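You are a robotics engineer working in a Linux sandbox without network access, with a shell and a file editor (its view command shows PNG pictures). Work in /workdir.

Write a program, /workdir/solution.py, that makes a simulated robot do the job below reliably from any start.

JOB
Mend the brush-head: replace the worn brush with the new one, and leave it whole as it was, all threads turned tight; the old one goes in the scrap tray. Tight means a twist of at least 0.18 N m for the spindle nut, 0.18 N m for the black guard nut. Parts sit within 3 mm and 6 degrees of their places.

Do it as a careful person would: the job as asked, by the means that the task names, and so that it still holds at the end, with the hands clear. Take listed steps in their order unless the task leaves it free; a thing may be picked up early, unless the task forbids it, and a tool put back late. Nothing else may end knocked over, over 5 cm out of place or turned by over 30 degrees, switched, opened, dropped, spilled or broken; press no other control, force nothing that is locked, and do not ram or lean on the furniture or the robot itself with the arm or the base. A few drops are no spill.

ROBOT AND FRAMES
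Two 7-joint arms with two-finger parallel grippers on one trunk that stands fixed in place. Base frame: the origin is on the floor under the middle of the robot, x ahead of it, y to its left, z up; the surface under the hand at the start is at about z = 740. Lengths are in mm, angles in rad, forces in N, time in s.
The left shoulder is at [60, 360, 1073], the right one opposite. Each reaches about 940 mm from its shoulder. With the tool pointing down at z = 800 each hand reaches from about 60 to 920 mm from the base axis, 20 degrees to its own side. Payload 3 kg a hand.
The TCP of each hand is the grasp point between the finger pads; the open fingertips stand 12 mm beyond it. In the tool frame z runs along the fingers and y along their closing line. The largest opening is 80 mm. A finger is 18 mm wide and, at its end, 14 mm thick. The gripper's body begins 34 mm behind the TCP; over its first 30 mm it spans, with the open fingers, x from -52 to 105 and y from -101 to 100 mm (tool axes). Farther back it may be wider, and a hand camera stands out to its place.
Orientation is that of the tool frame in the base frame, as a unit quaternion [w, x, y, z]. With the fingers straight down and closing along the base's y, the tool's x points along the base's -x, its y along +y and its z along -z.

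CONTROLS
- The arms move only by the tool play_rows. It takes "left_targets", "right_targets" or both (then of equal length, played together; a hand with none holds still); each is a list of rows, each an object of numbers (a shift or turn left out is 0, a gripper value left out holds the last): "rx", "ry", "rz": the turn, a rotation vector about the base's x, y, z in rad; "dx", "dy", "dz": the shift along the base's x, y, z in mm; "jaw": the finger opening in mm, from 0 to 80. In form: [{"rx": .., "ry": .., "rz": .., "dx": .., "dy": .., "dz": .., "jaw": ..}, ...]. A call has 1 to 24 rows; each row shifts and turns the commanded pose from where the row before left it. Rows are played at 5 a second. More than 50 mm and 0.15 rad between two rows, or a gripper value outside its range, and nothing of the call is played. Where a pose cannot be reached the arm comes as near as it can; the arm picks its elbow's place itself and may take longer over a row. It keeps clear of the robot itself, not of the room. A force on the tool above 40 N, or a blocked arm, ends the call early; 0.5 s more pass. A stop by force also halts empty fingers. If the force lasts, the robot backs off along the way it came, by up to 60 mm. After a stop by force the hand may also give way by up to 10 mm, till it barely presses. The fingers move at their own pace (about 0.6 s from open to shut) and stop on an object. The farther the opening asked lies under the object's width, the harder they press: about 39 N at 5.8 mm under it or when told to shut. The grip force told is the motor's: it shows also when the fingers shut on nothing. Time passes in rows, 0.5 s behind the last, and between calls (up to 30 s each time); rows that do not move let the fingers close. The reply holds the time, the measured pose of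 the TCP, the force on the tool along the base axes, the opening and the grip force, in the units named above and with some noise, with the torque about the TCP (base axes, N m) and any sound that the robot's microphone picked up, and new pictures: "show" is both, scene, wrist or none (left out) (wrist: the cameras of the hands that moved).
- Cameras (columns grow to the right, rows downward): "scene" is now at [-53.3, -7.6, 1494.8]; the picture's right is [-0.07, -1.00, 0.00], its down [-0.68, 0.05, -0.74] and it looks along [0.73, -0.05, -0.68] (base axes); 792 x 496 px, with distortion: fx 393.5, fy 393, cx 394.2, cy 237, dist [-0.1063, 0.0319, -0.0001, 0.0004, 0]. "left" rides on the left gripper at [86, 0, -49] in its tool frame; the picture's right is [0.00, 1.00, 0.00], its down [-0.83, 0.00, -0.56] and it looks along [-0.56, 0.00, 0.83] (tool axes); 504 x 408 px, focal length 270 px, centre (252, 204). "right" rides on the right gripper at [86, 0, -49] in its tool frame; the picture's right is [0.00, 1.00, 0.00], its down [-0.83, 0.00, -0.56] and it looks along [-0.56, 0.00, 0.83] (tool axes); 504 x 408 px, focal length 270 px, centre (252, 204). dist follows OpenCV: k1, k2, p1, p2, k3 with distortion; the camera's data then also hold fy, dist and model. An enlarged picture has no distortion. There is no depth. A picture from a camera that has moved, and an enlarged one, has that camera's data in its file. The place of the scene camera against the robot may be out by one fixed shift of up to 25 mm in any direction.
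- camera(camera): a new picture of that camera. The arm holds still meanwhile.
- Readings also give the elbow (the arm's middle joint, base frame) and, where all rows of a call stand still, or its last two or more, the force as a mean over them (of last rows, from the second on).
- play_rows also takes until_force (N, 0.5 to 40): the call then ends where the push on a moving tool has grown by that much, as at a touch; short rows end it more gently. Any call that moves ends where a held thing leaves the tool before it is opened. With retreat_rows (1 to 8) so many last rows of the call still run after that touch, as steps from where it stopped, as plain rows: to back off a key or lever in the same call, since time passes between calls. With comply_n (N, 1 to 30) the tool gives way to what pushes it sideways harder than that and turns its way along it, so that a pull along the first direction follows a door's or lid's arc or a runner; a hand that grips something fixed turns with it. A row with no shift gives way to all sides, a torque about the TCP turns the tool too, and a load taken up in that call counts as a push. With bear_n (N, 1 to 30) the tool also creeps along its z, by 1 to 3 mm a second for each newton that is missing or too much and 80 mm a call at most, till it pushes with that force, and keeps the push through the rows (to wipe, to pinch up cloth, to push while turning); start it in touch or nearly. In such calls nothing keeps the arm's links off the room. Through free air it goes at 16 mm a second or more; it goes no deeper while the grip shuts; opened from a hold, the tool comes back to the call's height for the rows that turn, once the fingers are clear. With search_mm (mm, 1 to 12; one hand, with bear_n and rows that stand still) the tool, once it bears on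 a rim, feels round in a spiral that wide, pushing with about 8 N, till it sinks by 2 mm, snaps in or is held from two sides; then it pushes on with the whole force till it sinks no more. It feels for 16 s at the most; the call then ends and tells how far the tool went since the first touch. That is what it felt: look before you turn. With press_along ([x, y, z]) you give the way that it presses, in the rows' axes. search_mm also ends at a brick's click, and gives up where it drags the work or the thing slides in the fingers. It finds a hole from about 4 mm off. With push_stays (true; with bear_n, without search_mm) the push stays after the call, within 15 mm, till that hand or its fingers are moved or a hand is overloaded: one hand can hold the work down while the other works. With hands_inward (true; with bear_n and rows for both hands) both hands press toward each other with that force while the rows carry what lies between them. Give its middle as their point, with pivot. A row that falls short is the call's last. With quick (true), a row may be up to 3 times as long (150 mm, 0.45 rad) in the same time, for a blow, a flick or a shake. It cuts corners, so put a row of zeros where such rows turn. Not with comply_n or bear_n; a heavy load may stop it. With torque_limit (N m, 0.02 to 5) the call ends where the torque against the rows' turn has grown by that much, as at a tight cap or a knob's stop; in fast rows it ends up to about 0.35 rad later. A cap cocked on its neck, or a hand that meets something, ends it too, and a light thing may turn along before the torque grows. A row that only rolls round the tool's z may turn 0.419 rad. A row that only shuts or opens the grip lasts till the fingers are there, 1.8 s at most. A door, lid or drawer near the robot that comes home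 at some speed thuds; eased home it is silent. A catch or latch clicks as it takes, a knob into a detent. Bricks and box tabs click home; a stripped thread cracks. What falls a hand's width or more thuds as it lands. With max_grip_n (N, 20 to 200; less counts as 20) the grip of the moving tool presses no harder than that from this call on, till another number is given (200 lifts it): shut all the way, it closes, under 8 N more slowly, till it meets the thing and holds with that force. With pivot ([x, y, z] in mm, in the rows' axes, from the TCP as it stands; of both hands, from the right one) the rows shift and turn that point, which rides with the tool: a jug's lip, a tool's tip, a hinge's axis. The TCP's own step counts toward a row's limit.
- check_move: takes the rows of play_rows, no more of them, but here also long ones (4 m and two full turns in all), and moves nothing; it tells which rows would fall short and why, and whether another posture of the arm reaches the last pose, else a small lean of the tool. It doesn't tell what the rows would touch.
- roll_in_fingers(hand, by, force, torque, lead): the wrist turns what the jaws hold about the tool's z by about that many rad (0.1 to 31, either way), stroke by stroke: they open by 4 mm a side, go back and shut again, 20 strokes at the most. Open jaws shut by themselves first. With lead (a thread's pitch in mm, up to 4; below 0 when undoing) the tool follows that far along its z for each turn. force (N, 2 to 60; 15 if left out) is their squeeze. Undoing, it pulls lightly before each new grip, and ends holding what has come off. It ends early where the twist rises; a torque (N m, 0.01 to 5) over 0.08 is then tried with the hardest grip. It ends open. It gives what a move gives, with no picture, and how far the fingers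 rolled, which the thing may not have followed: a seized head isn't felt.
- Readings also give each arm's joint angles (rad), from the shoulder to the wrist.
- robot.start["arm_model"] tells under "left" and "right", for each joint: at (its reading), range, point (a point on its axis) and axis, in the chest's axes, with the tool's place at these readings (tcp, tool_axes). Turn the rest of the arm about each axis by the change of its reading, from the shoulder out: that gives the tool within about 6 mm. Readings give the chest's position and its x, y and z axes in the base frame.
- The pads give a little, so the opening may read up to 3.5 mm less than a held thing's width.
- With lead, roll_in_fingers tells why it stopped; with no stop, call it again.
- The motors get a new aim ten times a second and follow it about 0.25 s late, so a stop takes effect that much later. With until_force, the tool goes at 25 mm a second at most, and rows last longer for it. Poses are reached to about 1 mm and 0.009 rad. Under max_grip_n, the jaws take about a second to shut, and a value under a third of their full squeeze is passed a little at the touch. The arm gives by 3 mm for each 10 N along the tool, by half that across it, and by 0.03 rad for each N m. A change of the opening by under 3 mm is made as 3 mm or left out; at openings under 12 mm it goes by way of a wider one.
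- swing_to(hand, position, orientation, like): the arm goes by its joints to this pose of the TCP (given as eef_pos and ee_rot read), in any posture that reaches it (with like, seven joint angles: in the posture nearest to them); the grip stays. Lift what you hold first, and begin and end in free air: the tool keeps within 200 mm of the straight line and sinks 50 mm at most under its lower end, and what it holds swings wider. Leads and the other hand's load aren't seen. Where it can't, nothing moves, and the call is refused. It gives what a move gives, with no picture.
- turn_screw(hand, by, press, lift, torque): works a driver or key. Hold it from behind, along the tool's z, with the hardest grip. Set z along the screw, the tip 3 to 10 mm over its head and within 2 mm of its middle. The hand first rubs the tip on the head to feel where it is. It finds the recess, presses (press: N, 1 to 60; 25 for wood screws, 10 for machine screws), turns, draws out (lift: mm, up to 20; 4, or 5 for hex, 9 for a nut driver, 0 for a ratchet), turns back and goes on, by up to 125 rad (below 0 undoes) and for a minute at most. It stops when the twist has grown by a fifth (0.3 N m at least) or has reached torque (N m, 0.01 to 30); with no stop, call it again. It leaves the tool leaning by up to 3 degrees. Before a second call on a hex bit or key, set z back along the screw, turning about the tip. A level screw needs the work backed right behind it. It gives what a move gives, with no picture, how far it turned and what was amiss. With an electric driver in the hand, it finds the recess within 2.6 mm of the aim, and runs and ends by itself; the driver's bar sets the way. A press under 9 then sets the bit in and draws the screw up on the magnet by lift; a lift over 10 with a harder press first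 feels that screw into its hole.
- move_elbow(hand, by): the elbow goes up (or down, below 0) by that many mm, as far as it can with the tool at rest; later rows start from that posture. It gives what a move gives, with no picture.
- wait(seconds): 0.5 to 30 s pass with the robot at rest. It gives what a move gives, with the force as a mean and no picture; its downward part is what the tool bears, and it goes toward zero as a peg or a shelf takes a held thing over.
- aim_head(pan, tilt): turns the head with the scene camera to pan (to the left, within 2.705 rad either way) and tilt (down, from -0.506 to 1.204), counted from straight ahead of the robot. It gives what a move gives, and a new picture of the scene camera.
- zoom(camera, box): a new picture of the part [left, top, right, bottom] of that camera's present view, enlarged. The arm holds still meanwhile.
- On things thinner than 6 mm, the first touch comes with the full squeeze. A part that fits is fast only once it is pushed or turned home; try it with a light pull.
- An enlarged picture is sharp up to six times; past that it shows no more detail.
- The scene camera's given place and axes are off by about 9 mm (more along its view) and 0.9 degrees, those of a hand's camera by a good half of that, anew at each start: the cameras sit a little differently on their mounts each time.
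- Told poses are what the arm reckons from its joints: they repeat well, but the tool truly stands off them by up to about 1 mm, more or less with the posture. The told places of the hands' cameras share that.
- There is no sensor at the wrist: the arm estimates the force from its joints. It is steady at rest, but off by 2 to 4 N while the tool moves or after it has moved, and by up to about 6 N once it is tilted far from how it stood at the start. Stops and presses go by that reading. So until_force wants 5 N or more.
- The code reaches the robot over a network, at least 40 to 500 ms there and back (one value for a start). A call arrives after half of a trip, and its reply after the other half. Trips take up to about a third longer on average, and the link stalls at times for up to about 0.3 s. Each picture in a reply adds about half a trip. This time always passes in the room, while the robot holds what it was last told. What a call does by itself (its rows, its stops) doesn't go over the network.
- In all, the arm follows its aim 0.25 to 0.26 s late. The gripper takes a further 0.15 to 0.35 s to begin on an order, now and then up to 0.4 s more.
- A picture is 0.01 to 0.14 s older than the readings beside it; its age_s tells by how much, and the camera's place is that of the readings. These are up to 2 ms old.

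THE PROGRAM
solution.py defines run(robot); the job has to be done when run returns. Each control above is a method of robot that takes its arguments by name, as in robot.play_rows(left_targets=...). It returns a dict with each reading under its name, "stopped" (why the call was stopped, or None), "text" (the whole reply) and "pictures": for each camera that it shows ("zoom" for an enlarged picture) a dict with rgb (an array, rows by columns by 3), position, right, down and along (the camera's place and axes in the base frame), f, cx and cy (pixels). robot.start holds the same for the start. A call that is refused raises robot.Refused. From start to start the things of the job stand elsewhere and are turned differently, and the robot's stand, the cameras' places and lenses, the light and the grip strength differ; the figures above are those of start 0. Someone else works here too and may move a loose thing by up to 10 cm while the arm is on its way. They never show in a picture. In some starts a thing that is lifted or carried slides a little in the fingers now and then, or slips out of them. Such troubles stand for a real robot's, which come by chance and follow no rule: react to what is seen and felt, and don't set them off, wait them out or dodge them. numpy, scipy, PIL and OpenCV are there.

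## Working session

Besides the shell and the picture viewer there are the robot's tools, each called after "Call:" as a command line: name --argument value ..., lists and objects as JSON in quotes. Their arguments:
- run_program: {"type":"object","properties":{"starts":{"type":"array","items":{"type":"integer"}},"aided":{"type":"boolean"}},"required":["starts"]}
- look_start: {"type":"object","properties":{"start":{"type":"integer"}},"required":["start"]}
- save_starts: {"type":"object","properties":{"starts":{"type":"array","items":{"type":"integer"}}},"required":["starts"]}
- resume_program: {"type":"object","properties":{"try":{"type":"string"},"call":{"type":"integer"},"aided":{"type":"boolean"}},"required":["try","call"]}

Start 0 reads:
time_s: 0.0
left_eef_pos: [540.5, 255.0, 1106.4]
left_ee_rot: [0.0, 0.001, 1.0, 0.0]
left_ft_force: [-0.2, 0.1, -0.2]
left_wrist_torque: [-0.02, -0.02, 0.0]
left_width: 80.0
left_finger_force: 0.1
left_joint angles: [0.112, -0.194, 0.098, 2.196, 0.021, 1.14, 0.197]
left_elbow: [78.9, 349.9, 1399.2]
right_eef_pos: [479.7, -285.0, 1155.9]
right_ee_rot: [0.0, 0.0, 1.0, 0.0]
right_ft_force: [0.2, 0.0, 0.1]
right_wrist_torque: [0.02, 0.05, 0.05]
right_width: 80.0
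right_finger_force: 0.2
right_joint angles: [0.089, -0.421, 0.075, 2.285, 0.031, 1.278, 0.15]
right_elbow: [5.9, -359.0, 1395.1]
chest position: [-0.0, 0.1, 1073.1]
chest axes: [[1.0, 0.0, 0.0], [0.0, 1.0, 0.0], [0.0, 0.0, 1.0]]
head pan, tilt: [-0.07, 0.745]
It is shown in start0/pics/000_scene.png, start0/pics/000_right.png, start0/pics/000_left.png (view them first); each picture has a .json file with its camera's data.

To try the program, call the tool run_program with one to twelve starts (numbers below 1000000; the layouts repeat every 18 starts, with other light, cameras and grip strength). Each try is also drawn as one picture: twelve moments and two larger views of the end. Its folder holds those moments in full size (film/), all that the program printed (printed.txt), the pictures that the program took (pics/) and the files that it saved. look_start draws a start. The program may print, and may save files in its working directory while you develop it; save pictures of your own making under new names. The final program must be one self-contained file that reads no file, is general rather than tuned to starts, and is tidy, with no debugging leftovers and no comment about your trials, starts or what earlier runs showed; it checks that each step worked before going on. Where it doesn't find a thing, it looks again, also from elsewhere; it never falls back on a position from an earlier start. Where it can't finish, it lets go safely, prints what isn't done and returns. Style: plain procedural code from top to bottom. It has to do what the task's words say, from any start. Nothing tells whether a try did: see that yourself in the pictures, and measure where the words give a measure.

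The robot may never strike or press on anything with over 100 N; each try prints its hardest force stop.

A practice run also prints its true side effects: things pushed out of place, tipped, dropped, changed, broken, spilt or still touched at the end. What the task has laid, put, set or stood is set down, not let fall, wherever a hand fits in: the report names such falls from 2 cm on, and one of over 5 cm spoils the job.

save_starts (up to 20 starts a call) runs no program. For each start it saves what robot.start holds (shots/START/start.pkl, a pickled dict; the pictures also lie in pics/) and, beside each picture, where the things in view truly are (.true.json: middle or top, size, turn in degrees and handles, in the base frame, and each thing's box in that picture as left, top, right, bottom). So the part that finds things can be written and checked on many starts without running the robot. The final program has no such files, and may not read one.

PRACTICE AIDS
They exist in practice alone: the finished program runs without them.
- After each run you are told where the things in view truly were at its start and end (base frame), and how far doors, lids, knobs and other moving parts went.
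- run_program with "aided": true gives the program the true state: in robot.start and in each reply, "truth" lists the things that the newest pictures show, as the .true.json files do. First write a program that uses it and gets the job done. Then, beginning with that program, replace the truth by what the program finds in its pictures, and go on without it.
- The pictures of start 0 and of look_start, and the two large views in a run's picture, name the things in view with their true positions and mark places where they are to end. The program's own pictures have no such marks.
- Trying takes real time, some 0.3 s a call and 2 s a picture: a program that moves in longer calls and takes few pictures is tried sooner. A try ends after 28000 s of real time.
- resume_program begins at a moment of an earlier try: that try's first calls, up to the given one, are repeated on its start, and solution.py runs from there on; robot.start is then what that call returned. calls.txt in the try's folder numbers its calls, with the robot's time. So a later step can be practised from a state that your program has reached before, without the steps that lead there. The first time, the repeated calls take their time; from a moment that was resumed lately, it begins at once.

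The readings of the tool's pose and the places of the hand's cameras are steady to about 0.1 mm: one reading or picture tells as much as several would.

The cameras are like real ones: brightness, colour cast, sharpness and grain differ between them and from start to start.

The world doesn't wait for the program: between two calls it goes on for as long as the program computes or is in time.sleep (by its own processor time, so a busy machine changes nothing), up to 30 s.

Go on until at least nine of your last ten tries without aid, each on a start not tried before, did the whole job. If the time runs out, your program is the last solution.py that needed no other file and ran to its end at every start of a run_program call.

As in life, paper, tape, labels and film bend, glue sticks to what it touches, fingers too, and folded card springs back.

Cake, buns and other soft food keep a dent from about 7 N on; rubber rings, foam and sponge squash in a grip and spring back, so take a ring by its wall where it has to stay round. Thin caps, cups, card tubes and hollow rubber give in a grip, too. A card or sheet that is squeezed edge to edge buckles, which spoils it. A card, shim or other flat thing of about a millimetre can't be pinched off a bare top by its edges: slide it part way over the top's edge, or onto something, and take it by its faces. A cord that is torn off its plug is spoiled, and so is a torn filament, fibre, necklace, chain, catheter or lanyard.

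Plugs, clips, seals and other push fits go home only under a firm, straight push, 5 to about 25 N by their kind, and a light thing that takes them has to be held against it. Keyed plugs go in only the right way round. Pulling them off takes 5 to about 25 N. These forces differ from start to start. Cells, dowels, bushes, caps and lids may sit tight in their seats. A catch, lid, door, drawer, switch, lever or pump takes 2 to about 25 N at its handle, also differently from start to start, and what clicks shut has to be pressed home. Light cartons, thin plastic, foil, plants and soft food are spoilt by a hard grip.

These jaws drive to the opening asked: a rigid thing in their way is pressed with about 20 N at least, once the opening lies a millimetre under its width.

```bash
cd /workdir; ls -laR . | head -50; cat start0/pics/*.json; nproc; free -g; python3 -c "import cv2, scipy, numpy; print(cv2.__version__, scipy.__version__, numpy.__version__)"
```

```text
.:
total 16
drwxr-xr-x  4 agent agent 4096 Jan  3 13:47 .
drwxr-xr-x 22 root  root  4096 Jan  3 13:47 ..
drwxr-xr-x  2 agent agent 4096 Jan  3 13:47 pics
drwxr-xr-x  3 agent agent 4096 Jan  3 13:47 start0

./pics:
total 8
drwxr-xr-x 2 agent agent 4096 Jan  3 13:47 .
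drwxr-xr-x 4 agent agent 4096 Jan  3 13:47 ..

./start0:
total 12
drwxr-xr-x 3 agent agent 4096 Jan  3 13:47 .
drwxr-xr-x 4 agent agent 4096 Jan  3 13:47 ..
drwxr-xr-x 2 agent agent 4096 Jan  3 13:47 pics

./start0/pics:
total 1120
drwxr-xr-x 2 agent agent   4096 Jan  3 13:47 .
drwxr-xr-x 3 agent agent   4096 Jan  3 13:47 ..
-rw-r--r-- 1 agent agent    195 Jan  1  1970 000_left.json
-rw-r--r-- 1 agent agent 317141 Jan  1  1970 000_left.png
-rw-r--r-- 1 agent agent    195 Jan  1  1970 000_right.json
-rw-r--r-- 1 agent agent 287413 Jan  1  1970 000_right.png
-rw-r--r-- 1 agent agent    274 Jan  1  1970 000_scene.json
-rw-r--r-- 1 agent agent 513544 Jan  1  1970 000_scene.png
{"position": [454.5, 255.4, 1154.7], "right": [0.0013, 1.0, -0.0003], "down": [0.8255, -0.0009, 0.5644], "along": [0.5644, -0.0009, -0.8255], "f": 270.5, "cx": 252.0, "cy": 204.0, "age_s": 0.025}{"position": [393.6, -284.5, 1205.2], "right": [0.0007, 1.0, -0.0008], "down": [0.8254, -0.0002, 0.5646], "along": [0.5646, -0.001, -0.8254], "f": 270.5, "cx": 252.0, "cy": 204.0, "age_s": 0.045}{"position": [-53.3, -7.6, 1494.8], "right": [-0.0691, -0.9976, 0.0], "down": [-0.676, 0.0468, -0.7354], "along": [0.7336, -0.0508, -0.6776], "f": 393.5, "cx": 394.2, "cy": 237.0, "fy": 393.0, "dist": [-0.1063, 0.0319, -0.0001, 0.0004, 0], "model": "radial", "age_s": 0.024}2
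               total        used        free      shared  buff/cache   available
Mem:               3           0           3           0           0           3
Swap:              0           0           0
4.12.0 1.16.1 2.3.5
```

View /workdir/start0/pics/000_scene.png

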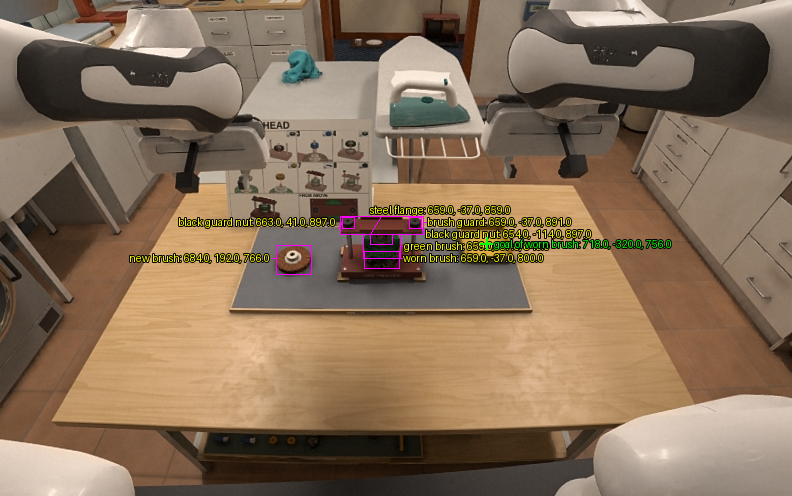

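View /workdir/start0/pics/000_right.png

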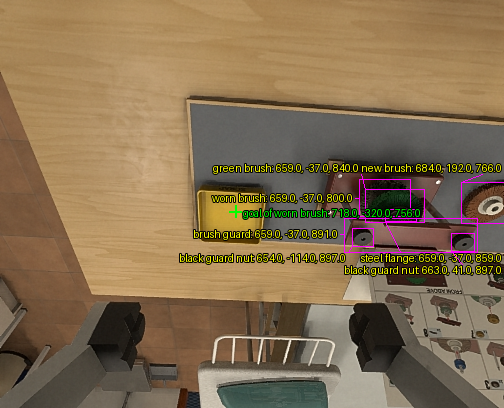

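View /workdir/start0/pics/000_left.png

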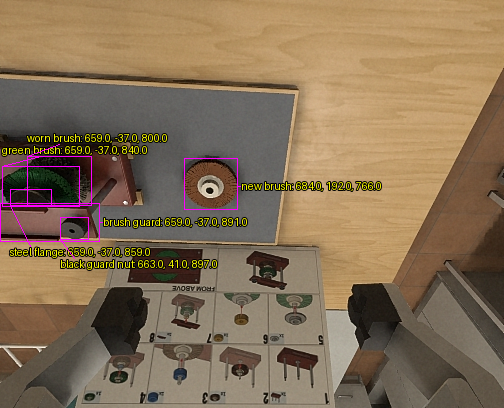

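Call:
save_starts --starts '[0,1,2,3,4,5,6,7,8,9,10,11,12,13,14,15,16,17]'

```text
shots/0: start.pkl, pics/000_scene.true.json, pics/000_right.true.json, pics/000_left.true.json
shots/1: start.pkl, pics/000_scene.true.json, pics/000_right.true.json, pics/000_left.true.json
shots/2: start.pkl, pics/000_scene.true.json, pics/000_right.true.json, pics/000_left.true.json
shots/3: start.pkl, pics/000_scene.true.json, pics/000_right.true.json, pics/000_left.true.json
shots/4: start.pkl, pics/000_scene.true.json, pics/000_right.true.json, pics/000_left.true.json
shots/5: start.pkl, pics/000_scene.true.json, pics/000_right.true.json, pics/000_left.true.json
shots/6: start.pkl, pics/000_scene.true.json, pics/000_right.true.json, pics/000_left.true.json
shots/7: start.pkl, pics/000_scene.true.json, pics/000_right.true.json, pics/000_left.true.json
shots/8: start.pkl, pics/000_scene.true.json, pics/000_right.true.json, pics/000_left.true.json
shots/9: start.pkl, pics/000_scene.true.json, pics/000_right.true.json, pics/000_left.true.json
shots/10: start.pkl, pics/000_scene.true.json, pics/000_right.true.json, pics/000_left.true.json
shots/11: start.pkl, pics/000_scene.true.json, pics/000_right.true.json, pics/000_left.true.json
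shots/12: start.pkl, pics/000_scene.true.json, pics/000_right.true.json, pics/000_left.true.json
shots/13: start.pkl, pics/000_scene.true.json, pics/000_right.true.json, pics/000_left.true.json
shots/14: start.pkl, pics/000_scene.true.json, pics/000_right.true.json, pics/000_left.true.json
shots/15: start.pkl, pics/000_scene.true.json, pics/000_right.true.json, pics/000_left.true.json
shots/16: start.pkl, pics/000_scene.true.json, pics/000_right.true.json, pics/000_left.true.json
shots/17: start.pkl, pics/000_scene.true.json, pics/000_right.true.json, pics/000_left.true.json
```

```bash
cd /workdir; ls shots/0 shots/0/pics; cat shots/0/pics/*.true.json; python3 -c "
import pickle
s=pickle.load(open('shots/0/start.pkl','rb'))
for k,v in s.items():
    if k=='pictures':
        for c,p in v.items(): print(c,{a:(b if a!='rgb' else b.shape) for a,b in p.items()})
    else: print(k,repr(v)[:3000])
"
```

```text
shots/0:
pics
start.pkl

shots/0/pics:
000_left.json
000_left.png
000_left.true.json
000_right.json
000_right.png
000_right.true.json
000_scene.json
000_scene.png
000_scene.true.json
{"time_s": 0.0, "things": [{"name": "new brush", "centre": [684.0, 192.0, 766.0], "size": [88.0, 84.0, 28.0], "yaw": 155.0, "tilt": 0, "foot_top_z": [752.0, 780.0], "box": [184, 158, 237, 209]}, {"name": "green brush", "centre": [659.0, -37.0, 840.0], "size": [88.0, 84.0, 28.0], "yaw": -93.0, "tilt": 0, "foot_top_z": [826.0, 854.0], "box": [2, 166, 79, 206]}, {"name": "steel flange", "centre": [659.0, -37.0, 859.0], "size": [52.0, 49.0, 11.0], "yaw": -93.0, "tilt": 0, "foot_top_z": [854.0, 865.0], "box": [10, 189, 51, 205]}, {"name": "brush guard", "centre": [659.0, -37.0, 891.0], "size": [190.0, 48.0, 14.0], "yaw": -93.0, "tilt": 0, "foot_top_z": [884.0, 898.0], "box": [0, 203, 99, 241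]}, {"name": "black guard nut", "centre": [663.0, 41.0, 897.0], "size": [28.0, 28.0, 14.0], "yaw": -93.0, "tilt": 0, "foot_top_z": [890.0, 904.0], "box": [60, 217, 88, 239]}, {"name": "black guard nut", "centre": [654.0, -114.0, 897.0], "size": [28.0, 28.0, 14.0], "yaw": -93.0, "tilt": 0, "foot_top_z": [890.0, 904.0]}, {"name": "worn brush", "centre": [659.0, -37.0, 800.0], "size": [88.0, 84.0, 28.0], "yaw": -93.0, "tilt": 0, "foot_top_z": [786.0, 814.0], "box": [27, 156, 91, 205]}, {"name": "scrap tray", "top": [718.0, -320.0, 756.0], "size": [124.0, 124.0], "yaw": -93.0}]}{"time_s": 0.0, "things": [{"name": "new brush", "centre": [684.0, 192.0, 766.0], "size": [88.0, 84.0, 28.0], "yaw": 155.0, "tilt": 0, "foot_top_z": [752.0, 780.0], "box": [461, 182, 504, 223]}, {"name": "green brush", "centre": [659.0, -37.0, 840.0], "size": [88.0, 84.0, 28.0], "yaw": -93.0, "tilt": 0, "foot_top_z": [826.0, 854.0], "box": [365, 189, 424, 222]}, {"name": "steel flange", "centre": [659.0, -37.0, 859.0], "size": [52.0, 49.0, 11.0], "yaw": -93.0, "tilt": 0, "foot_top_z": [854.0, 865.0], "box": [385, 209, 416, 221]}, {"name": "brush guard", "centre": [659.0, -37.0, 891.0], "size": [190.0, 48.0, 14.0], "yaw": -93.0, "tilt": 0, "foot_top_z": [884.0, 898.0], "box": [344, 218, 477, 252]}, {"name": "black guard nut", "centre": [663.0, 41.0, 897.0], "size": [28.0, 28.0, 14.0], "yaw": -93.0, "tilt": 0, "foot_top_z": [890.0, 904.0], "box": [451, 233, 474, 251]}, {"name": "black guard nut", "centre": [654.0, -114.0, 897.0], "size": [28.0, 28.0, 14.0], "yaw": -93.0, "tilt": 0, "foot_top_z": [890.0, 904.0], "box": [352, 228, 373, 246]}, {"name": "worn brush", "centre": [659.0, -37.0, 800.0], "size": [88.0, 84.0, 28.0], "yaw": -93.0, "tilt": 0, "foot_top_z": [786.0, 814.0], "box": [359, 179, 410, 216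]}, {"name": "scrap tray", "top": [718.0, -320.0, 756.0], "size": [124.0, 124.0], "yaw": -93.0}]}{"time_s": 0.0, "things": [{"name": "new brush", "centre": [684.0, 192.0, 766.0], "size": [88.0, 84.0, 28.0], "yaw": 155.0, "tilt": 0, "foot_top_z": [752.0, 780.0], "box": [276, 245, 311, 274]}, {"name": "green brush", "centre": [659.0, -37.0, 840.0], "size": [88.0, 84.0, 28.0], "yaw": -93.0, "tilt": 0, "foot_top_z": [826.0, 854.0], "box": [363, 234, 400, 258]}, {"name": "steel flange", "centre": [659.0, -37.0, 859.0], "size": [52.0, 49.0, 11.0], "yaw": -93.0, "tilt": 0, "foot_top_z": [854.0, 865.0], "box": [370, 234, 392, 244]}, {"name": "brush guard", "centre": [659.0, -37.0, 891.0], "size": [190.0, 48.0, 14.0], "yaw": -93.0, "tilt": 0, "foot_top_z": [884.0, 898.0], "box": [340, 216, 423, 234]}, {"name": "black guard nut", "centre": [663.0, 41.0, 897.0], "size": [28.0, 28.0, 14.0], "yaw": -93.0, "tilt": 0, "foot_top_z": [890.0, 904.0], "box": [342, 217, 354, 228]}, {"name": "black guard nut", "centre": [654.0, -114.0, 897.0], "size": [28.0, 28.0, 14.0], "yaw": -93.0, "tilt": 0, "foot_top_z": [890.0, 904.0], "box": [409, 217, 421, 228]}, {"name": "worn brush", "centre": [659.0, -37.0, 800.0], "size": [88.0, 84.0, 28.0], "yaw": -93.0, "tilt": 0, "foot_top_z": [786.0, 814.0], "box": [364, 251, 399, 268]}, {"name": "scrap tray", "top": [718.0, -320.0, 756.0], "size": [124.0, 124.0], "yaw": -93.0}]}stopped None
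text 'time_s: 0.0\nleft_eef_pos: [540.5, 255.0, 1106.4]\nleft_ee_rot: [0.0, 0.001, 1.0, 0.0]\nleft_ft_force: [-0.2, 0.1, -0.2]\nleft_wrist_torque: [-0.02, -0.02, 0.0]\nleft_width: 80.0\nleft_finger_force: 0.1\nleft_joint angles: [0.112, -0.194, 0.098, 2.196, 0.021, 1.14, 0.197]\nleft_elbow: [78.9, 349.9, 1399.2]\nright_eef_pos: [479.7, -285.0, 1155.9]\nright_ee_rot: [0.0, 0.0, 1.0, 0.0]\nright_ft_force: [0.2, 0.0, 0.1]\nright_wrist_torque: [0.02, 0.05, 0.05]\nright_width: 80.0\nright_finger_force: 0.2\nright_joint angles: [0.089, -0.421, 0.075, 2.285, 0.031, 1.278, 0.15]\nright_elbow: [5.9, -359.0, 1395.1]\nchest position: [-0.0, 0.1, 1073.1]\nchest axes: [[1.0, 0.0, 0.0], [0.0, 1.0, 0.0], [0.0, 0.0, 1.0]]\nhead pan, tilt: [-0.07, 0.745]'
time_s 0.0
left_eef_pos [540.5, 255.0, 1106.4]
left_ee_rot [0.0, 0.001, 1.0, 0.0]
left_ft_force [-0.2, 0.1, -0.2]
left_wrist_torque [-0.02, -0.02, 0.0]
left_width 80.0
left_finger_force 0.1
left_joint angles [0.112, -0.194, 0.098, 2.196, 0.021, 1.14, 0.197]
left_elbow [78.9, 349.9, 1399.2]
right_eef_pos [479.7, -285.0, 1155.9]
right_ee_rot [0.0, 0.0, 1.0, 0.0]
right_ft_force [0.2, 0.0, 0.1]
right_wrist_torque [0.02, 0.05, 0.05]
right_width 80.0
right_finger_force 0.2
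right_joint angles [0.089, -0.421, 0.075, 2.285, 0.031, 1.278, 0.15]
right_elbow [5.9, -359.0, 1395.1]
chest position [-0.0, 0.1, 1073.1]
chest axes [[1.0, 0.0, 0.0], [0.0, 1.0, 0.0], [0.0, 0.0, 1.0]]
head pan, tilt [-0.07, 0.745]
scene {'position': array([ -53.3,   -7.6, 1494.8]), 'right': array([-0.0691, -0.9976,  0.    ]), 'down': array([-0.676 ,  0.0468, -0.7354]), 'along': array([ 0.7336, -0.0508, -0.6776]), 'f': 393.5, 'cx': 394.2, 'cy': 237.0, 'fy': 393.0, 'dist': array([-1.063e-01,  3.190e-02, -1.000e-04,  4.000e-04,  0.000e+00]), 'model': 'radial', 'age_s': 0.024, 'rgb': (496, 792, 3)}
right {'position': array([ 393.6, -284.5, 1205.2]), 'right': array([ 7.e-04,  1.e+00, -8.e-04]), 'down': array([ 8.254e-01, -2.000e-04,  5.646e-01]), 'along': array([ 0.5646, -0.001 , -0.8254]), 'f': 270.5, 'cx': 252.0, 'cy': 204.0, 'age_s': 0.045, 'rgb': (408, 504, 3)}
left {'position': array([ 454.5,  255.4, 1154.7]), 'right': array([ 1.3e-03,  1.0e+00, -3.0e-04]), 'down': array([ 0.8255, -0.0009,  0.5644]), 'along': array([ 0.5644, -0.0009, -0.8255]), 'f': 270.5, 'cx': 252.0, 'cy': 204.0, 'age_s': 0.025, 'rgb': (408, 504, 3)}
arm_model {'left': {'at': [0.11135, -0.19373, 0.09774, 2.1951, 0.02094, 1.139, 0.19757], 'range': [[-2.86234, 2.86234], [-1.72788, 1.72788], [-2.86234, 2.86234], [0.10472, 3.03687], [-2.86234, 2.86234], [-0.57596, 3.12414], [-3.64774, 2.07694]], 'point': [[60.0, 360.0, 0.0], [60.0, 360.0, 0.0], [-0.5, 366.8, 310.1], [78.7, 349.8, 325.9], [454.2, 272.5, 240.2], [454.2, 272.5, 240.2], [540.5, 255.1, 133.3]], 'axis': [[0.0, 0.0, -1.0], [0.111, 0.9938, 0.0], [0.1913, -0.0214, -0.9813], [0.2058, 0.9784, 0.0188], [-0.8905, 0.1792, 0.4182], [0.1972, 0.9804, -0.0003], [-0.0003, 0.0004, 1.0]], 'slides': [False, False, False, False, False, False, False], 'tcp': [540.5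, 255.1, 33.3], 'tool_axes': [[-1.0, 0.001, -0.0003], [0.001, 1.0, -0.0004], [0.0003, -0.0004, -1.0]]}, 'right': {'at': [0.08988, -0.42062, 0.07487, 2.28411, 0.03142, 1.27723, 0.14957], 'range': [[-2.86234, 2.86234], [-1.72788, 1.72788], [-2.86234, 2.86234], [0.10472, 3.03687], [-2.86234, 2.86234], [-0.57596, 3.12414], [-3.64774, 2.07694]], 'point': [[60.0, -360.0, 0.0], [60.0, -360.0, 0.0], [-68.5, -371.6, 288.5], [5.7, -358.7, 322.0], [392.4, -298.0, 289.9], [392.4, -298.0, 289.9], [479.5, -285.0, 182.9]], 'axis': [[0.0, 0.0, 1.0], [-0.0898, 0.996, 0.0], [-0.4067, -0.0366, 0.9128], [-0.1575, 0.987, -0.0305], [0.9466, 0.1421, -0.2894], [-0.1486, 0.9889, -0.0005], [0.0001, -0.0005, -1.0]], 'slides': [False, False, False, False, False, False, False], 'tcp': [479.5, -285.0, 82.9], 'tool_axes': [[-1.0, 0.0004, -0.0001], [0.0004, 1.0, -0.0005], [0.0001, -0.0005, -1.0]]}}
```

```bash
cd /workdir; python3 -c "
import pickle,json
from PIL import Image
import numpy as np
for i in range(18):
    s=pickle.load(open(f'shots/{i}/start.pkl','rb'))
    t=json.load(open(f'shots/{i}/pics/000_scene.true.json'))
    print(i, s['left_eef_pos'], s['right_eef_pos'], s['chest position'], s['head pan, tilt'], s['pictures']['scene']['position'])
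    for th in t['things']:
        print('    ', th['name'], th.get('centre',th.get('top')), th['size'], th['yaw'], th.get('foot_top_z'))
ims=[pickle.load(open(f'shots/{i}/start.pkl','rb'))['pictures']['scene']['rgb'] for i in range(18)]
for k in range(3):
    Image.fromarray(np.vstack([np.hstack(ims[6*k+2*r:6*k+2*r+2]) for r in range(3)])).save(f'/tmp/m{k}.png')
"
```

```text
0 [540.5, 255.0, 1106.4] [479.7, -285.0, 1155.9] [-0.0, 0.1, 1073.1] [-0.07, 0.745] [ -53.3   -7.6 1494.8]
     new brush [684.0, 192.0, 766.0] [88.0, 84.0, 28.0] 155.0 [752.0, 780.0]
     green brush [659.0, -37.0, 840.0] [88.0, 84.0, 28.0] -93.0 [826.0, 854.0]
     steel flange [659.0, -37.0, 859.0] [52.0, 49.0, 11.0] -93.0 [854.0, 865.0]
     brush guard [659.0, -37.0, 891.0] [190.0, 48.0, 14.0] -93.0 [884.0, 898.0]
     black guard nut [663.0, 41.0, 897.0] [28.0, 28.0, 14.0] -93.0 [890.0, 904.0]
     black guard nut [654.0, -114.0, 897.0] [28.0, 28.0, 14.0] -93.0 [890.0, 904.0]
     worn brush [659.0, -37.0, 800.0] [88.0, 84.0, 28.0] -93.0 [786.0, 814.0]
     scrap tray [718.0, -320.0, 756.0] [124.0, 124.0] -93.0 None
1 [509.3, 185.8, 1090.2] [533.6, -196.5, 1100.8] [0.0, 0.0, 1073.0] [-0.049, 0.726] [ -52.    -5.4 1496.8]
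     new brush [756.0, 250.0, 766.0] [88.0, 84.0, 28.0] -7.0 [752.0, 780.0]
     green brush [762.0, 11.0, 840.0] [88.0, 84.0, 28.0] -76.0 [826.0, 854.0]
     steel flange [762.0, 11.0, 859.0] [52.0, 49.0, 11.0] -76.0 [854.0, 865.0]
     brush guard [762.0, 11.0, 891.0] [190.0, 48.0, 14.0] -76.0 [884.0, 898.0]
     spindle nut [762.0, 11.0, 872.0] [32.0, 32.0, 14.0] -76.0 [865.0, 879.0]
     black guard nut [743.0, 87.0, 897.0] [28.0, 28.0, 14.0] -76.0 [890.0, 904.0]
     black guard nut [780.0, -65.0, 897.0] [28.0, 28.0, 14.0] -76.0 [890.0, 904.0]
     worn brush [762.0, 11.0, 800.0] [88.0, 84.0, 28.0] -76.0 [786.0, 814.0]
     scrap tray [901.0, -243.0, 756.0] [124.0, 124.0] -76.0 None
     polisher gearbox [762.0, 11.0, 826.0] [200.0, 100.0, 147.0] -76.0 [752.0, 899.0]
2 [622.9, 222.0, 1153.7] [531.0, -195.6, 1123.5] [0.0, -0.0, 1072.9] [-0.005, 0.771] [-5.4900e+01 -7.0000e-01  1.4918e+03]
     new brush [630.0, 284.0, 766.0] [88.0, 84.0, 28.0] 67.0 [752.0, 780.0]
     green brush [626.0, 10.0, 840.0] [88.0, 84.0, 28.0] -89.0 [826.0, 854.0]
     steel flange [626.0, 10.0, 859.0] [52.0, 49.0, 11.0] -89.0 [854.0, 865.0]
     brush guard [626.0, 10.0, 891.0] [190.0, 48.0, 14.0] -89.0 [884.0, 898.0]
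     spindle nut [626.0, 10.0, 872.0] [32.0, 32.0, 14.0] -89.0 [865.0, 879.0]
     black guard nut [624.0, 88.0, 897.0] [28.0, 28.0, 14.0] -89.0 [890.0, 904.0]
     black guard nut [628.0, -68.0, 897.0] [28.0, 28.0, 14.0] -89.0 [890.0, 904.0]
     worn brush [626.0, 10.0, 800.0] [88.0, 84.0, 28.0] -89.0 [786.0, 814.0]
     scrap tray [708.0, -268.0, 756.0] [124.0, 124.0] -89.0 None
     scrap tray [708.0, -268.0, 764.0] [130.0, 130.0, 25.0] -89.0 [752.0, 777.0]
     polisher gearbox [626.0, 10.0, 826.0] [200.0, 100.0, 147.0] -89.0 [752.0, 899.0]
     brush-head leaflet [885.0, 262.0, 873.0] [420.0, 193.0, 265.0] -89.0 [740.0, 1005.0]
     polisher kit board [631.0, 10.0, 751.0] [720.0, 300.0, 22.0] -89.0 [740.0, 762.0]
3 [596.1, 282.4, 1118.7] [638.9, -166.4, 1110.1] [0.0, 0.0, 1073.0] [0.136, 0.703] [ -51.4   15.4 1499.4]
     new brush [728.0, 309.0, 766.0] [88.0, 84.0, 28.0] -54.0 [752.0, 780.0]
     green brush [721.0, 73.0, 840.0] [88.0, 84.0, 28.0] -77.0 [826.0, 854.0]
     steel flange [721.0, 73.0, 859.0] [52.0, 49.0, 11.0] -77.0 [854.0, 865.0]
     brush guard [721.0, 73.0, 891.0] [190.0, 48.0, 14.0] -77.0 [884.0, 898.0]
     black guard nut [703.0, 149.0, 897.0] [28.0, 28.0, 14.0] -77.0 [890.0, 904.0]
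     black guard nut [739.0, -3.0, 897.0] [28.0, 28.0, 14.0] -77.0 [890.0, 904.0]
     worn brush [721.0, 73.0, 800.0] [88.0, 84.0, 28.0] -77.0 [786.0, 814.0]
     scrap tray [859.0, -182.0, 756.0] [124.0, 124.0] -77.0 None
     scrap tray [859.0, -182.0, 764.0] [130.0, 130.0, 25.0] -77.0 [752.0, 777.0]
     polisher gearbox [721.0, 73.0, 826.0] [200.0, 100.0, 147.0] -77.0 [752.0, 899.0]
     polisher kit board [726.0, 74.0, 751.0] [720.0, 300.0, 22.0] -77.0 [740.0, 762.0]
     brush-head leaflet [919.0, 391.0, 873.0] [420.0, 193.0, 265.0] -77.0 [740.0, 1005.0]
4 [570.6, 151.2, 1063.3] [469.3, -323.0, 1140.9] [-0.2, -0.1, 1072.9] [0.061, 0.562] [ -42.8    7.4 1516. ]
     new brush [762.0, 113.0, 766.0] [88.0, 84.0, 28.0] 149.0 [752.0, 780.0]
     green brush [691.0, -112.0, 840.0] [88.0, 84.0, 28.0] -100.0 [826.0, 854.0]
     steel flange [691.0, -112.0, 859.0] [52.0, 49.0, 11.0] -100.0 [854.0, 865.0]
     brush guard [691.0, -112.0, 891.0] [190.0, 48.0, 14.0] -100.0 [884.0, 898.0]
     spindle nut [691.0, -112.0, 872.0] [32.0, 32.0, 14.0] -100.0 [865.0, 879.0]
     black guard nut [704.0, -35.0, 897.0] [28.0, 28.0, 14.0] -100.0 [890.0, 904.0]
     black guard nut [678.0, -188.0, 897.0] [28.0, 28.0, 14.0] -100.0 [890.0, 904.0]
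     worn brush [691.0, -112.0, 800.0] [88.0, 84.0, 28.0] -100.0 [786.0, 814.0]
     scrap tray [718.0, -400.0, 756.0] [124.0, 124.0] -100.0 None
     polisher gearbox [691.0, -112.0, 826.0] [200.0, 100.0, 147.0] -100.0 [752.0, 899.0]
     polisher kit board [696.0, -112.0, 751.0] [720.0, 300.0, 22.0] -100.0 [740.0, 762.0]
5 [478.0, 195.3, 1109.4] [645.0, -239.3, 1086.6] [0.1, -0.1, 1073.0] [-0.075, 0.738] [ -53.    -8.3 1495.4]
     new brush [764.0, 274.0, 766.0] [88.0, 84.0, 28.0] -69.0 [752.0, 780.0]
     green brush [663.0, -16.0, 840.0] [88.0, 84.0, 28.0] -98.0 [826.0, 854.0]
     steel flange [663.0, -16.0, 859.0] [52.0, 49.0, 11.0] -98.0 [854.0, 865.0]
     brush guard [663.0, -16.0, 891.0] [190.0, 48.0, 14.0] -98.0 [884.0, 898.0]
     spindle nut [663.0, -16.0, 872.0] [32.0, 32.0, 14.0] -98.0 [865.0, 879.0]
     black guard nut [674.0, 61.0, 897.0] [28.0, 28.0, 14.0] -98.0 [890.0, 904.0]
     black guard nut [653.0, -93.0, 897.0] [28.0, 28.0, 14.0] -98.0 [890.0, 904.0]
     worn brush [663.0, -16.0, 800.0] [88.0, 84.0, 28.0] -98.0 [786.0, 814.0]
     scrap tray [700.0, -304.0, 756.0] [124.0, 124.0] -98.0 None
     scrap tray [700.0, -304.0, 764.0] [130.0, 130.0, 25.0] -98.0 [752.0, 777.0]
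     polisher gearbox [663.0, -16.0, 826.0] [200.0, 100.0, 147.0] -98.0 [752.0, 899.0]
     polisher kit board [668.0, -17.0, 751.0] [720.0, 300.0, 22.0] -98.0 [740.0, 762.0]
6 [477.9, 257.0, 1144.0] [533.6, -212.8, 1092.2] [0.1, -0.1, 1073.0] [-0.017, 0.714] [ -51.1   -1.9 1498.2]
     new brush [756.0, 294.0, 766.0] [88.0, 84.0, 28.0] -143.0 [752.0, 780.0]
     green brush [686.0, -15.0, 840.0] [88.0, 84.0, 28.0] -97.0 [826.0, 854.0]
     steel flange [686.0, -15.0, 859.0] [52.0, 49.0, 11.0] -97.0 [854.0, 865.0]
     brush guard [686.0, -15.0, 891.0] [190.0, 48.0, 14.0] -97.0 [884.0, 898.0]
     spindle nut [686.0, -15.0, 872.0] [32.0, 32.0, 14.0] -97.0 [865.0, 879.0]
     black guard nut [695.0, 62.0, 897.0] [28.0, 28.0, 14.0] -97.0 [890.0, 904.0]
     black guard nut [676.0, -93.0, 897.0] [28.0, 28.0, 14.0] -97.0 [890.0, 904.0]
     worn brush [686.0, -15.0, 800.0] [88.0, 84.0, 28.0] -97.0 [786.0, 814.0]
     scrap tray [726.0, -302.0, 756.0] [124.0, 124.0] -97.0 None
     scrap tray [726.0, -302.0, 764.0] [130.0, 130.0, 25.0] -97.0 [752.0, 777.0]
     polisher gearbox [686.0, -15.0, 826.0] [200.0, 100.0, 147.0] -97.0 [752.0, 899.0]
     polisher kit board [691.0, -16.0, 751.0] [720.0, 300.0, 22.0] -97.0 [740.0, 762.0]
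7 [498.0, 364.8, 1064.5] [636.5, -217.6, 1151.0] [0.2, 0.1, 1073.1] [0.197, 0.792] [ -58.6   21.  1489.5]
     new brush [651.0, 370.0, 766.0] [88.0, 84.0, 28.0] -140.0 [752.0, 780.0]
     green brush [625.0, 72.0, 840.0] [88.0, 84.0, 28.0] -90.0 [826.0, 854.0]
     steel flange [625.0, 72.0, 859.0] [52.0, 49.0, 11.0] -90.0 [854.0, 865.0]
     brush guard [625.0, 72.0, 891.0] [190.0, 48.0, 14.0] -90.0 [884.0, 898.0]
     spindle nut [625.0, 72.0, 872.0] [32.0, 32.0, 14.0] -90.0 [865.0, 879.0]
     black guard nut [626.0, 150.0, 897.0] [28.0, 28.0, 14.0] -90.0 [890.0, 904.0]
     black guard nut [625.0, -6.0, 897.0] [28.0, 28.0, 14.0] -90.0 [890.0, 904.0]
     worn brush [625.0, 72.0, 800.0] [88.0, 84.0, 28.0] -90.0 [786.0, 814.0]
     scrap tray [699.0, -208.0, 756.0] [124.0, 124.0] -90.0 None
     scrap tray [699.0, -208.0, 764.0] [130.0, 130.0, 25.0] -90.0 [752.0, 777.0]
     polisher gearbox [625.0, 72.0, 826.0] [200.0, 100.0, 147.0] -90.0 [752.0, 899.0]
8 [518.4, 136.9, 1090.8] [535.0, -265.6, 1143.0] [-0.3, -0.2, 1073.1] [-0.15, 0.77] [ -56.   -16.3 1492.1]
     new brush [663.0, 134.0, 766.0] [88.0, 84.0, 28.0] -122.0 [752.0, 780.0]
     green brush [631.0, -67.0, 840.0] [88.0, 84.0, 28.0] -94.0 [826.0, 854.0]
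     steel flange [631.0, -67.0, 859.0] [52.0, 49.0, 11.0] -94.0 [854.0, 865.0]
     brush guard [631.0, -67.0, 891.0] [190.0, 48.0, 14.0] -94.0 [884.0, 898.0]
     spindle nut [631.0, -67.0, 872.0] [32.0, 32.0, 14.0] -94.0 [865.0, 879.0]
     black guard nut [636.0, 11.0, 897.0] [28.0, 28.0, 14.0] -94.0 [890.0, 904.0]
     black guard nut [626.0, -145.0, 897.0] [28.0, 28.0, 14.0] -94.0 [890.0, 904.0]
     worn brush [631.0, -67.0, 800.0] [88.0, 84.0, 28.0] -94.0 [786.0, 814.0]
     scrap tray [687.0, -351.0, 756.0] [124.0, 124.0] -94.0 None
     polisher gearbox [631.0, -67.0, 826.0] [200.0, 100.0, 147.0] -94.0 [752.0, 899.0]
     polisher kit board [636.0, -67.0, 751.0] [720.0, 300.0, 22.0] -94.0 [740.0, 762.0]
     scrap tray [687.0, -351.0, 764.0] [130.0, 130.0, 25.0] -94.0 [752.0, 777.0]
9 [473.4, 209.4, 1120.1] [619.5, -200.7, 1068.9] [0.1, -0.1, 1073.1] [-0.063, 0.74] [ -53.    -7.  1495.2]
     new brush [739.0, 243.0, 766.0] [88.0, 84.0, 28.0] 119.0 [752.0, 780.0]
     green brush [668.0, -17.0, 840.0] [88.0, 84.0, 28.0] -96.0 [826.0, 854.0]
     steel flange [668.0, -17.0, 859.0] [52.0, 49.0, 11.0] -96.0 [854.0, 865.0]
     brush guard [668.0, -17.0, 891.0] [190.0, 48.0, 14.0] -96.0 [884.0, 898.0]
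     spindle nut [668.0, -17.0, 872.0] [32.0, 32.0, 14.0] -96.0 [865.0, 879.0]
     black guard nut [675.0, 61.0, 897.0] [28.0, 28.0, 14.0] -95.0 [890.0, 904.0]
     black guard nut [660.0, -94.0, 897.0] [28.0, 28.0, 14.0] -95.0 [890.0, 904.0]
     worn brush [668.0, -17.0, 800.0] [88.0, 84.0, 28.0] -96.0 [786.0, 814.0]
     scrap tray [715.0, -303.0, 756.0] [124.0, 124.0] -96.0 None
     scrap tray [715.0, -303.0, 764.0] [130.0, 130.0, 25.0] -96.0 [752.0, 777.0]
     polisher gearbox [668.0, -17.0, 826.0] [200.0, 100.0, 147.0] -96.0 [752.0, 899.0]
     polisher kit board [673.0, -17.0, 751.0] [720.0, 300.0, 22.0] -96.0 [740.0, 762.0]
10 [484.2, 229.0, 1065.6] [566.0, -131.0, 1083.4] [-0.1, -0.1, 1073.1] [0.023, 0.731] [ -52.2    2.5 1496.2]
     new brush [742.0, 249.0, 766.0] [88.0, 84.0, 28.0] -85.0 [752.0, 780.0]
     green brush [684.0, 65.0, 840.0] [88.0, 84.0, 28.0] -83.0 [826.0, 854.0]
     steel flange [684.0, 65.0, 859.0] [52.0, 49.0, 11.0] -83.0 [854.0, 865.0]
     brush guard [684.0, 65.0, 891.0] [190.0, 48.0, 14.0] -83.0 [884.0, 898.0]
     spindle nut [684.0, 65.0, 872.0] [32.0, 32.0, 14.0] -83.0 [865.0, 879.0]
     black guard nut [675.0, 143.0, 897.0] [28.0, 28.0, 14.0] -83.0 [890.0, 904.0]
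     black guard nut [693.0, -12.0, 897.0] [28.0, 28.0, 14.0] -83.0 [890.0, 904.0]
     worn brush [684.0, 65.0, 800.0] [88.0, 84.0, 28.0] -83.0 [786.0, 814.0]
     scrap tray [792.0, -204.0, 756.0] [124.0, 124.0] -83.0 None
     polisher gearbox [684.0, 65.0, 826.0] [200.0, 100.0, 147.0] -83.0 [752.0, 899.0]
     scrap tray [792.0, -204.0, 764.0] [130.0, 130.0, 25.0] -83.0 [752.0, 777.0]
     polisher kit board [689.0, 66.0, 751.0] [720.0, 300.0, 22.0] -83.0 [740.0, 762.0]
11 [526.7, 234.8, 1142.0] [505.1, -223.3, 1067.4] [0.0, -0.0, 1073.0] [0.103, 0.695] [ -50.4   11.7 1500.4]
     new brush [758.0, 248.0, 766.0] [88.0, 84.0, 28.0] -128.0 [752.0, 780.0]
     green brush [783.0, 45.0, 840.0] [88.0, 84.0, 28.0] -78.0 [826.0, 854.0]
     steel flange [783.0, 45.0, 859.0] [52.0, 49.0, 11.0] -78.0 [854.0, 865.0]
     brush guard [783.0, 45.0, 891.0] [190.0, 48.0, 14.0] -78.0 [884.0, 898.0]
     spindle nut [783.0, 45.0, 872.0] [32.0, 32.0, 14.0] -78.0 [865.0, 879.0]
     black guard nut [766.0, 121.0, 897.0] [28.0, 28.0, 14.0] -78.0 [890.0, 904.0]
     black guard nut [799.0, -31.0, 897.0] [28.0, 28.0, 14.0] -78.0 [890.0, 904.0]
     worn brush [783.0, 45.0, 800.0] [88.0, 84.0, 28.0] -78.0 [786.0, 814.0]
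     scrap tray [916.0, -212.0, 756.0] [124.0, 124.0] -78.0 None
12 [562.9, 392.4, 1068.5] [564.9, -138.8, 1115.7] [0.1, -0.0, 1073.1] [0.175, 0.724] [ -53.4   19.6 1497.1]
     new brush [667.0, 386.0, 766.0] [88.0, 84.0, 28.0] -147.0 [752.0, 780.0]
     green brush [704.0, 89.0, 840.0] [88.0, 84.0, 28.0] -78.0 [826.0, 854.0]
     steel flange [704.0, 89.0, 859.0] [52.0, 49.0, 11.0] -78.0 [854.0, 865.0]
     brush guard [704.0, 89.0, 891.0] [190.0, 48.0, 14.0] -78.0 [884.0, 898.0]
     spindle nut [704.0, 89.0, 872.0] [32.0, 32.0, 14.0] -78.0 [865.0, 879.0]
     black guard nut [689.0, 165.0, 897.0] [28.0, 28.0, 14.0] -78.0 [890.0, 904.0]
     black guard nut [720.0, 12.0, 897.0] [28.0, 28.0, 14.0] -78.0 [890.0, 904.0]
     worn brush [704.0, 89.0, 800.0] [88.0, 84.0, 28.0] -78.0 [786.0, 814.0]
     scrap tray [835.0, -170.0, 756.0] [124.0, 124.0] -78.0 None
     brush-head leaflet [910.0, 377.0, 873.0] [420.0, 193.0, 265.0] -78.0 [740.0, 1005.0]
     polisher gearbox [704.0, 89.0, 826.0] [200.0, 100.0, 147.0] -78.0 [752.0, 899.0]
     scrap tray [835.0, -170.0, 764.0] [130.0, 130.0, 25.0] -78.0 [752.0, 777.0]
13 [614.8, 332.5, 1107.0] [497.8, -170.6, 1162.9] [0.0, -0.1, 1073.1] [-0.014, 0.735] [ -52.4   -1.5 1496. ]
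     new brush [715.0, 243.0, 766.0] [88.0, 84.0, 28.0] 99.0 [752.0, 780.0]
     green brush [720.0, 75.0, 840.0] [88.0, 84.0, 28.0] -83.0 [826.0, 854.0]
     steel flange [720.0, 75.0, 859.0] [52.0, 49.0, 11.0] -83.0 [854.0, 865.0]
     brush guard [720.0, 75.0, 891.0] [190.0, 48.0, 14.0] -83.0 [884.0, 898.0]
     spindle nut [720.0, 75.0, 872.0] [32.0, 32.0, 14.0] -83.0 [865.0, 879.0]
     black guard nut [711.0, 152.0, 897.0] [28.0, 28.0, 14.0] -83.0 [890.0, 904.0]
     black guard nut [729.0, -3.0, 897.0] [28.0, 28.0, 14.0] -83.0 [890.0, 904.0]
     worn brush [720.0, 75.0, 800.0] [88.0, 84.0, 28.0] -83.0 [786.0, 814.0]
     scrap tray [827.0, -195.0, 756.0] [124.0, 124.0] -83.0 None
     polisher gearbox [720.0, 75.0, 826.0] [200.0, 100.0, 147.0] -83.0 [752.0, 899.0]
     brush-head leaflet [964.0, 314.0, 873.0] [420.0, 193.0, 265.0] -83.0 [740.0, 1005.0]
14 [638.7, 274.1, 1132.1] [575.0, -357.2, 1136.3] [-0.4, -0.0, 1072.9] [-0.18, 0.759] [ -55.9  -19.6 1493.1]
     new brush [726.0, 122.0, 766.0] [88.0, 84.0, 28.0] -169.0 [752.0, 780.0]
     green brush [652.0, -47.0, 840.0] [88.0, 84.0, 28.0] -93.0 [826.0, 854.0]
     steel flange [652.0, -47.0, 859.0] [52.0, 49.0, 11.0] -93.0 [854.0, 865.0]
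     brush guard [652.0, -47.0, 891.0] [190.0, 48.0, 14.0] -93.0 [884.0, 898.0]
     spindle nut [652.0, -47.0, 872.0] [32.0, 32.0, 14.0] -93.0 [865.0, 879.0]
     black guard nut [656.0, 31.0, 897.0] [28.0, 28.0, 14.0] -93.0 [890.0, 904.0]
     black guard nut [648.0, -125.0, 897.0] [28.0, 28.0, 14.0] -93.0 [890.0, 904.0]
     worn brush [652.0, -47.0, 800.0] [88.0, 84.0, 28.0] -93.0 [786.0, 814.0]
     scrap tray [712.0, -330.0, 756.0] [124.0, 124.0] -93.0 None
     scrap tray [712.0, -330.0, 764.0] [130.0, 130.0, 25.0] -93.0 [752.0, 777.0]
     brush-head leaflet [924.0, 179.0, 873.0] [420.0, 193.0, 265.0] -93.0 [740.0, 1005.0]
15 [574.3, 325.8, 1168.1] [507.3, -183.7, 1125.8] [-0.0, 0.0, 1073.1] [0.002, 0.703] [-5.0400e+01  1.0000e-01  1.4994e+03]
     new brush [820.0, 251.0, 766.0] [88.0, 84.0, 28.0] 123.0 [752.0, 780.0]
     green brush [710.0, 29.0, 840.0] [88.0, 84.0, 28.0] -97.0 [826.0, 854.0]
     steel flange [710.0, 29.0, 859.0] [52.0, 49.0, 11.0] -97.0 [854.0, 865.0]
     brush guard [710.0, 29.0, 891.0] [190.0, 48.0, 14.0] -97.0 [884.0, 898.0]
     spindle nut [710.0, 29.0, 872.0] [32.0, 32.0, 14.0] -97.0 [865.0, 879.0]
     black guard nut [720.0, 107.0, 897.0] [28.0, 28.0, 14.0] -97.0 [890.0, 904.0]
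     black guard nut [700.0, -48.0, 897.0] [28.0, 28.0, 14.0] -97.0 [890.0, 904.0]
     worn brush [710.0, 29.0, 800.0] [88.0, 84.0, 28.0] -97.0 [786.0, 814.0]
     scrap tray [750.0, -258.0, 756.0] [124.0, 124.0] -97.0 None
     scrap tray [750.0, -258.0, 764.0] [130.0, 130.0, 25.0] -97.0 [752.0, 777.0]
16 [555.1, 186.0, 1061.3] [508.4, -240.2, 1089.5] [0.0, -0.1, 1072.9] [-0.014, 0.71] [ -50.8   -1.5 1498.6]
     new brush [755.0, 279.0, 766.0] [88.0, 84.0, 28.0] -123.0 [752.0, 780.0]
     green brush [706.0, -27.0, 840.0] [88.0, 84.0, 28.0] -96.0 [826.0, 854.0]
     steel flange [706.0, -27.0, 859.0] [52.0, 49.0, 11.0] -96.0 [854.0, 865.0]
     brush guard [706.0, -27.0, 891.0] [190.0, 48.0, 14.0] -96.0 [884.0, 898.0]
     spindle nut [706.0, -27.0, 872.0] [32.0, 32.0, 14.0] -96.0 [865.0, 879.0]
     black guard nut [714.0, 51.0, 897.0] [28.0, 28.0, 14.0] -96.0 [890.0, 904.0]
     black guard nut [698.0, -105.0, 897.0] [28.0, 28.0, 14.0] -96.0 [890.0, 904.0]
     worn brush [706.0, -27.0, 800.0] [88.0, 84.0, 28.0] -96.0 [786.0, 814.0]
     scrap tray [752.0, -313.0, 756.0] [124.0, 124.0] -96.0 None
     polisher gearbox [706.0, -27.0, 826.0] [200.0, 100.0, 147.0] -96.0 [752.0, 899.0]
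     polisher kit board [711.0, -27.0, 751.0] [720.0, 300.0, 22.0] -96.0 [740.0, 762.0]
     scrap tray [752.0, -313.0, 764.0] [130.0, 130.0, 25.0] -96.0 [752.0, 777.0]
17 [651.4, 192.0, 1160.9] [589.0, -367.2, 1125.9] [0.2, 0.0, 1073.0] [-0.087, 0.752] [ -54.1   -9.6 1493.9]
     new brush [731.0, 111.0, 766.0] [88.0, 84.0, 28.0] 128.0 [752.0, 780.0]
     green brush [651.0, -61.0, 840.0] [88.0, 84.0, 28.0] -97.0 [826.0, 854.0]
     steel flange [651.0, -61.0, 859.0] [52.0, 49.0, 11.0] -97.0 [854.0, 865.0]
     brush guard [651.0, -61.0, 891.0] [190.0, 48.0, 14.0] -97.0 [884.0, 898.0]
     spindle nut [651.0, -61.0, 872.0] [32.0, 32.0, 14.0] -97.0 [865.0, 879.0]
     black guard nut [662.0, 16.0, 897.0] [28.0, 28.0, 14.0] -97.0 [890.0, 904.0]
     black guard nut [641.0, -138.0, 897.0] [28.0, 28.0, 14.0] -97.0 [890.0, 904.0]
     worn brush [651.0, -61.0, 800.0] [88.0, 84.0, 28.0] -97.0 [786.0, 814.0]
     scrap tray [690.0, -348.0, 756.0] [124.0, 124.0] -97.0 None
     scrap tray [690.0, -348.0, 764.0] [130.0, 130.0, 25.0] -97.0 [752.0, 777.0]
     brush-head leaflet [947.0, 144.0, 873.0] [420.0, 193.0, 265.0] -98.0 [740.0, 1005.0]
```

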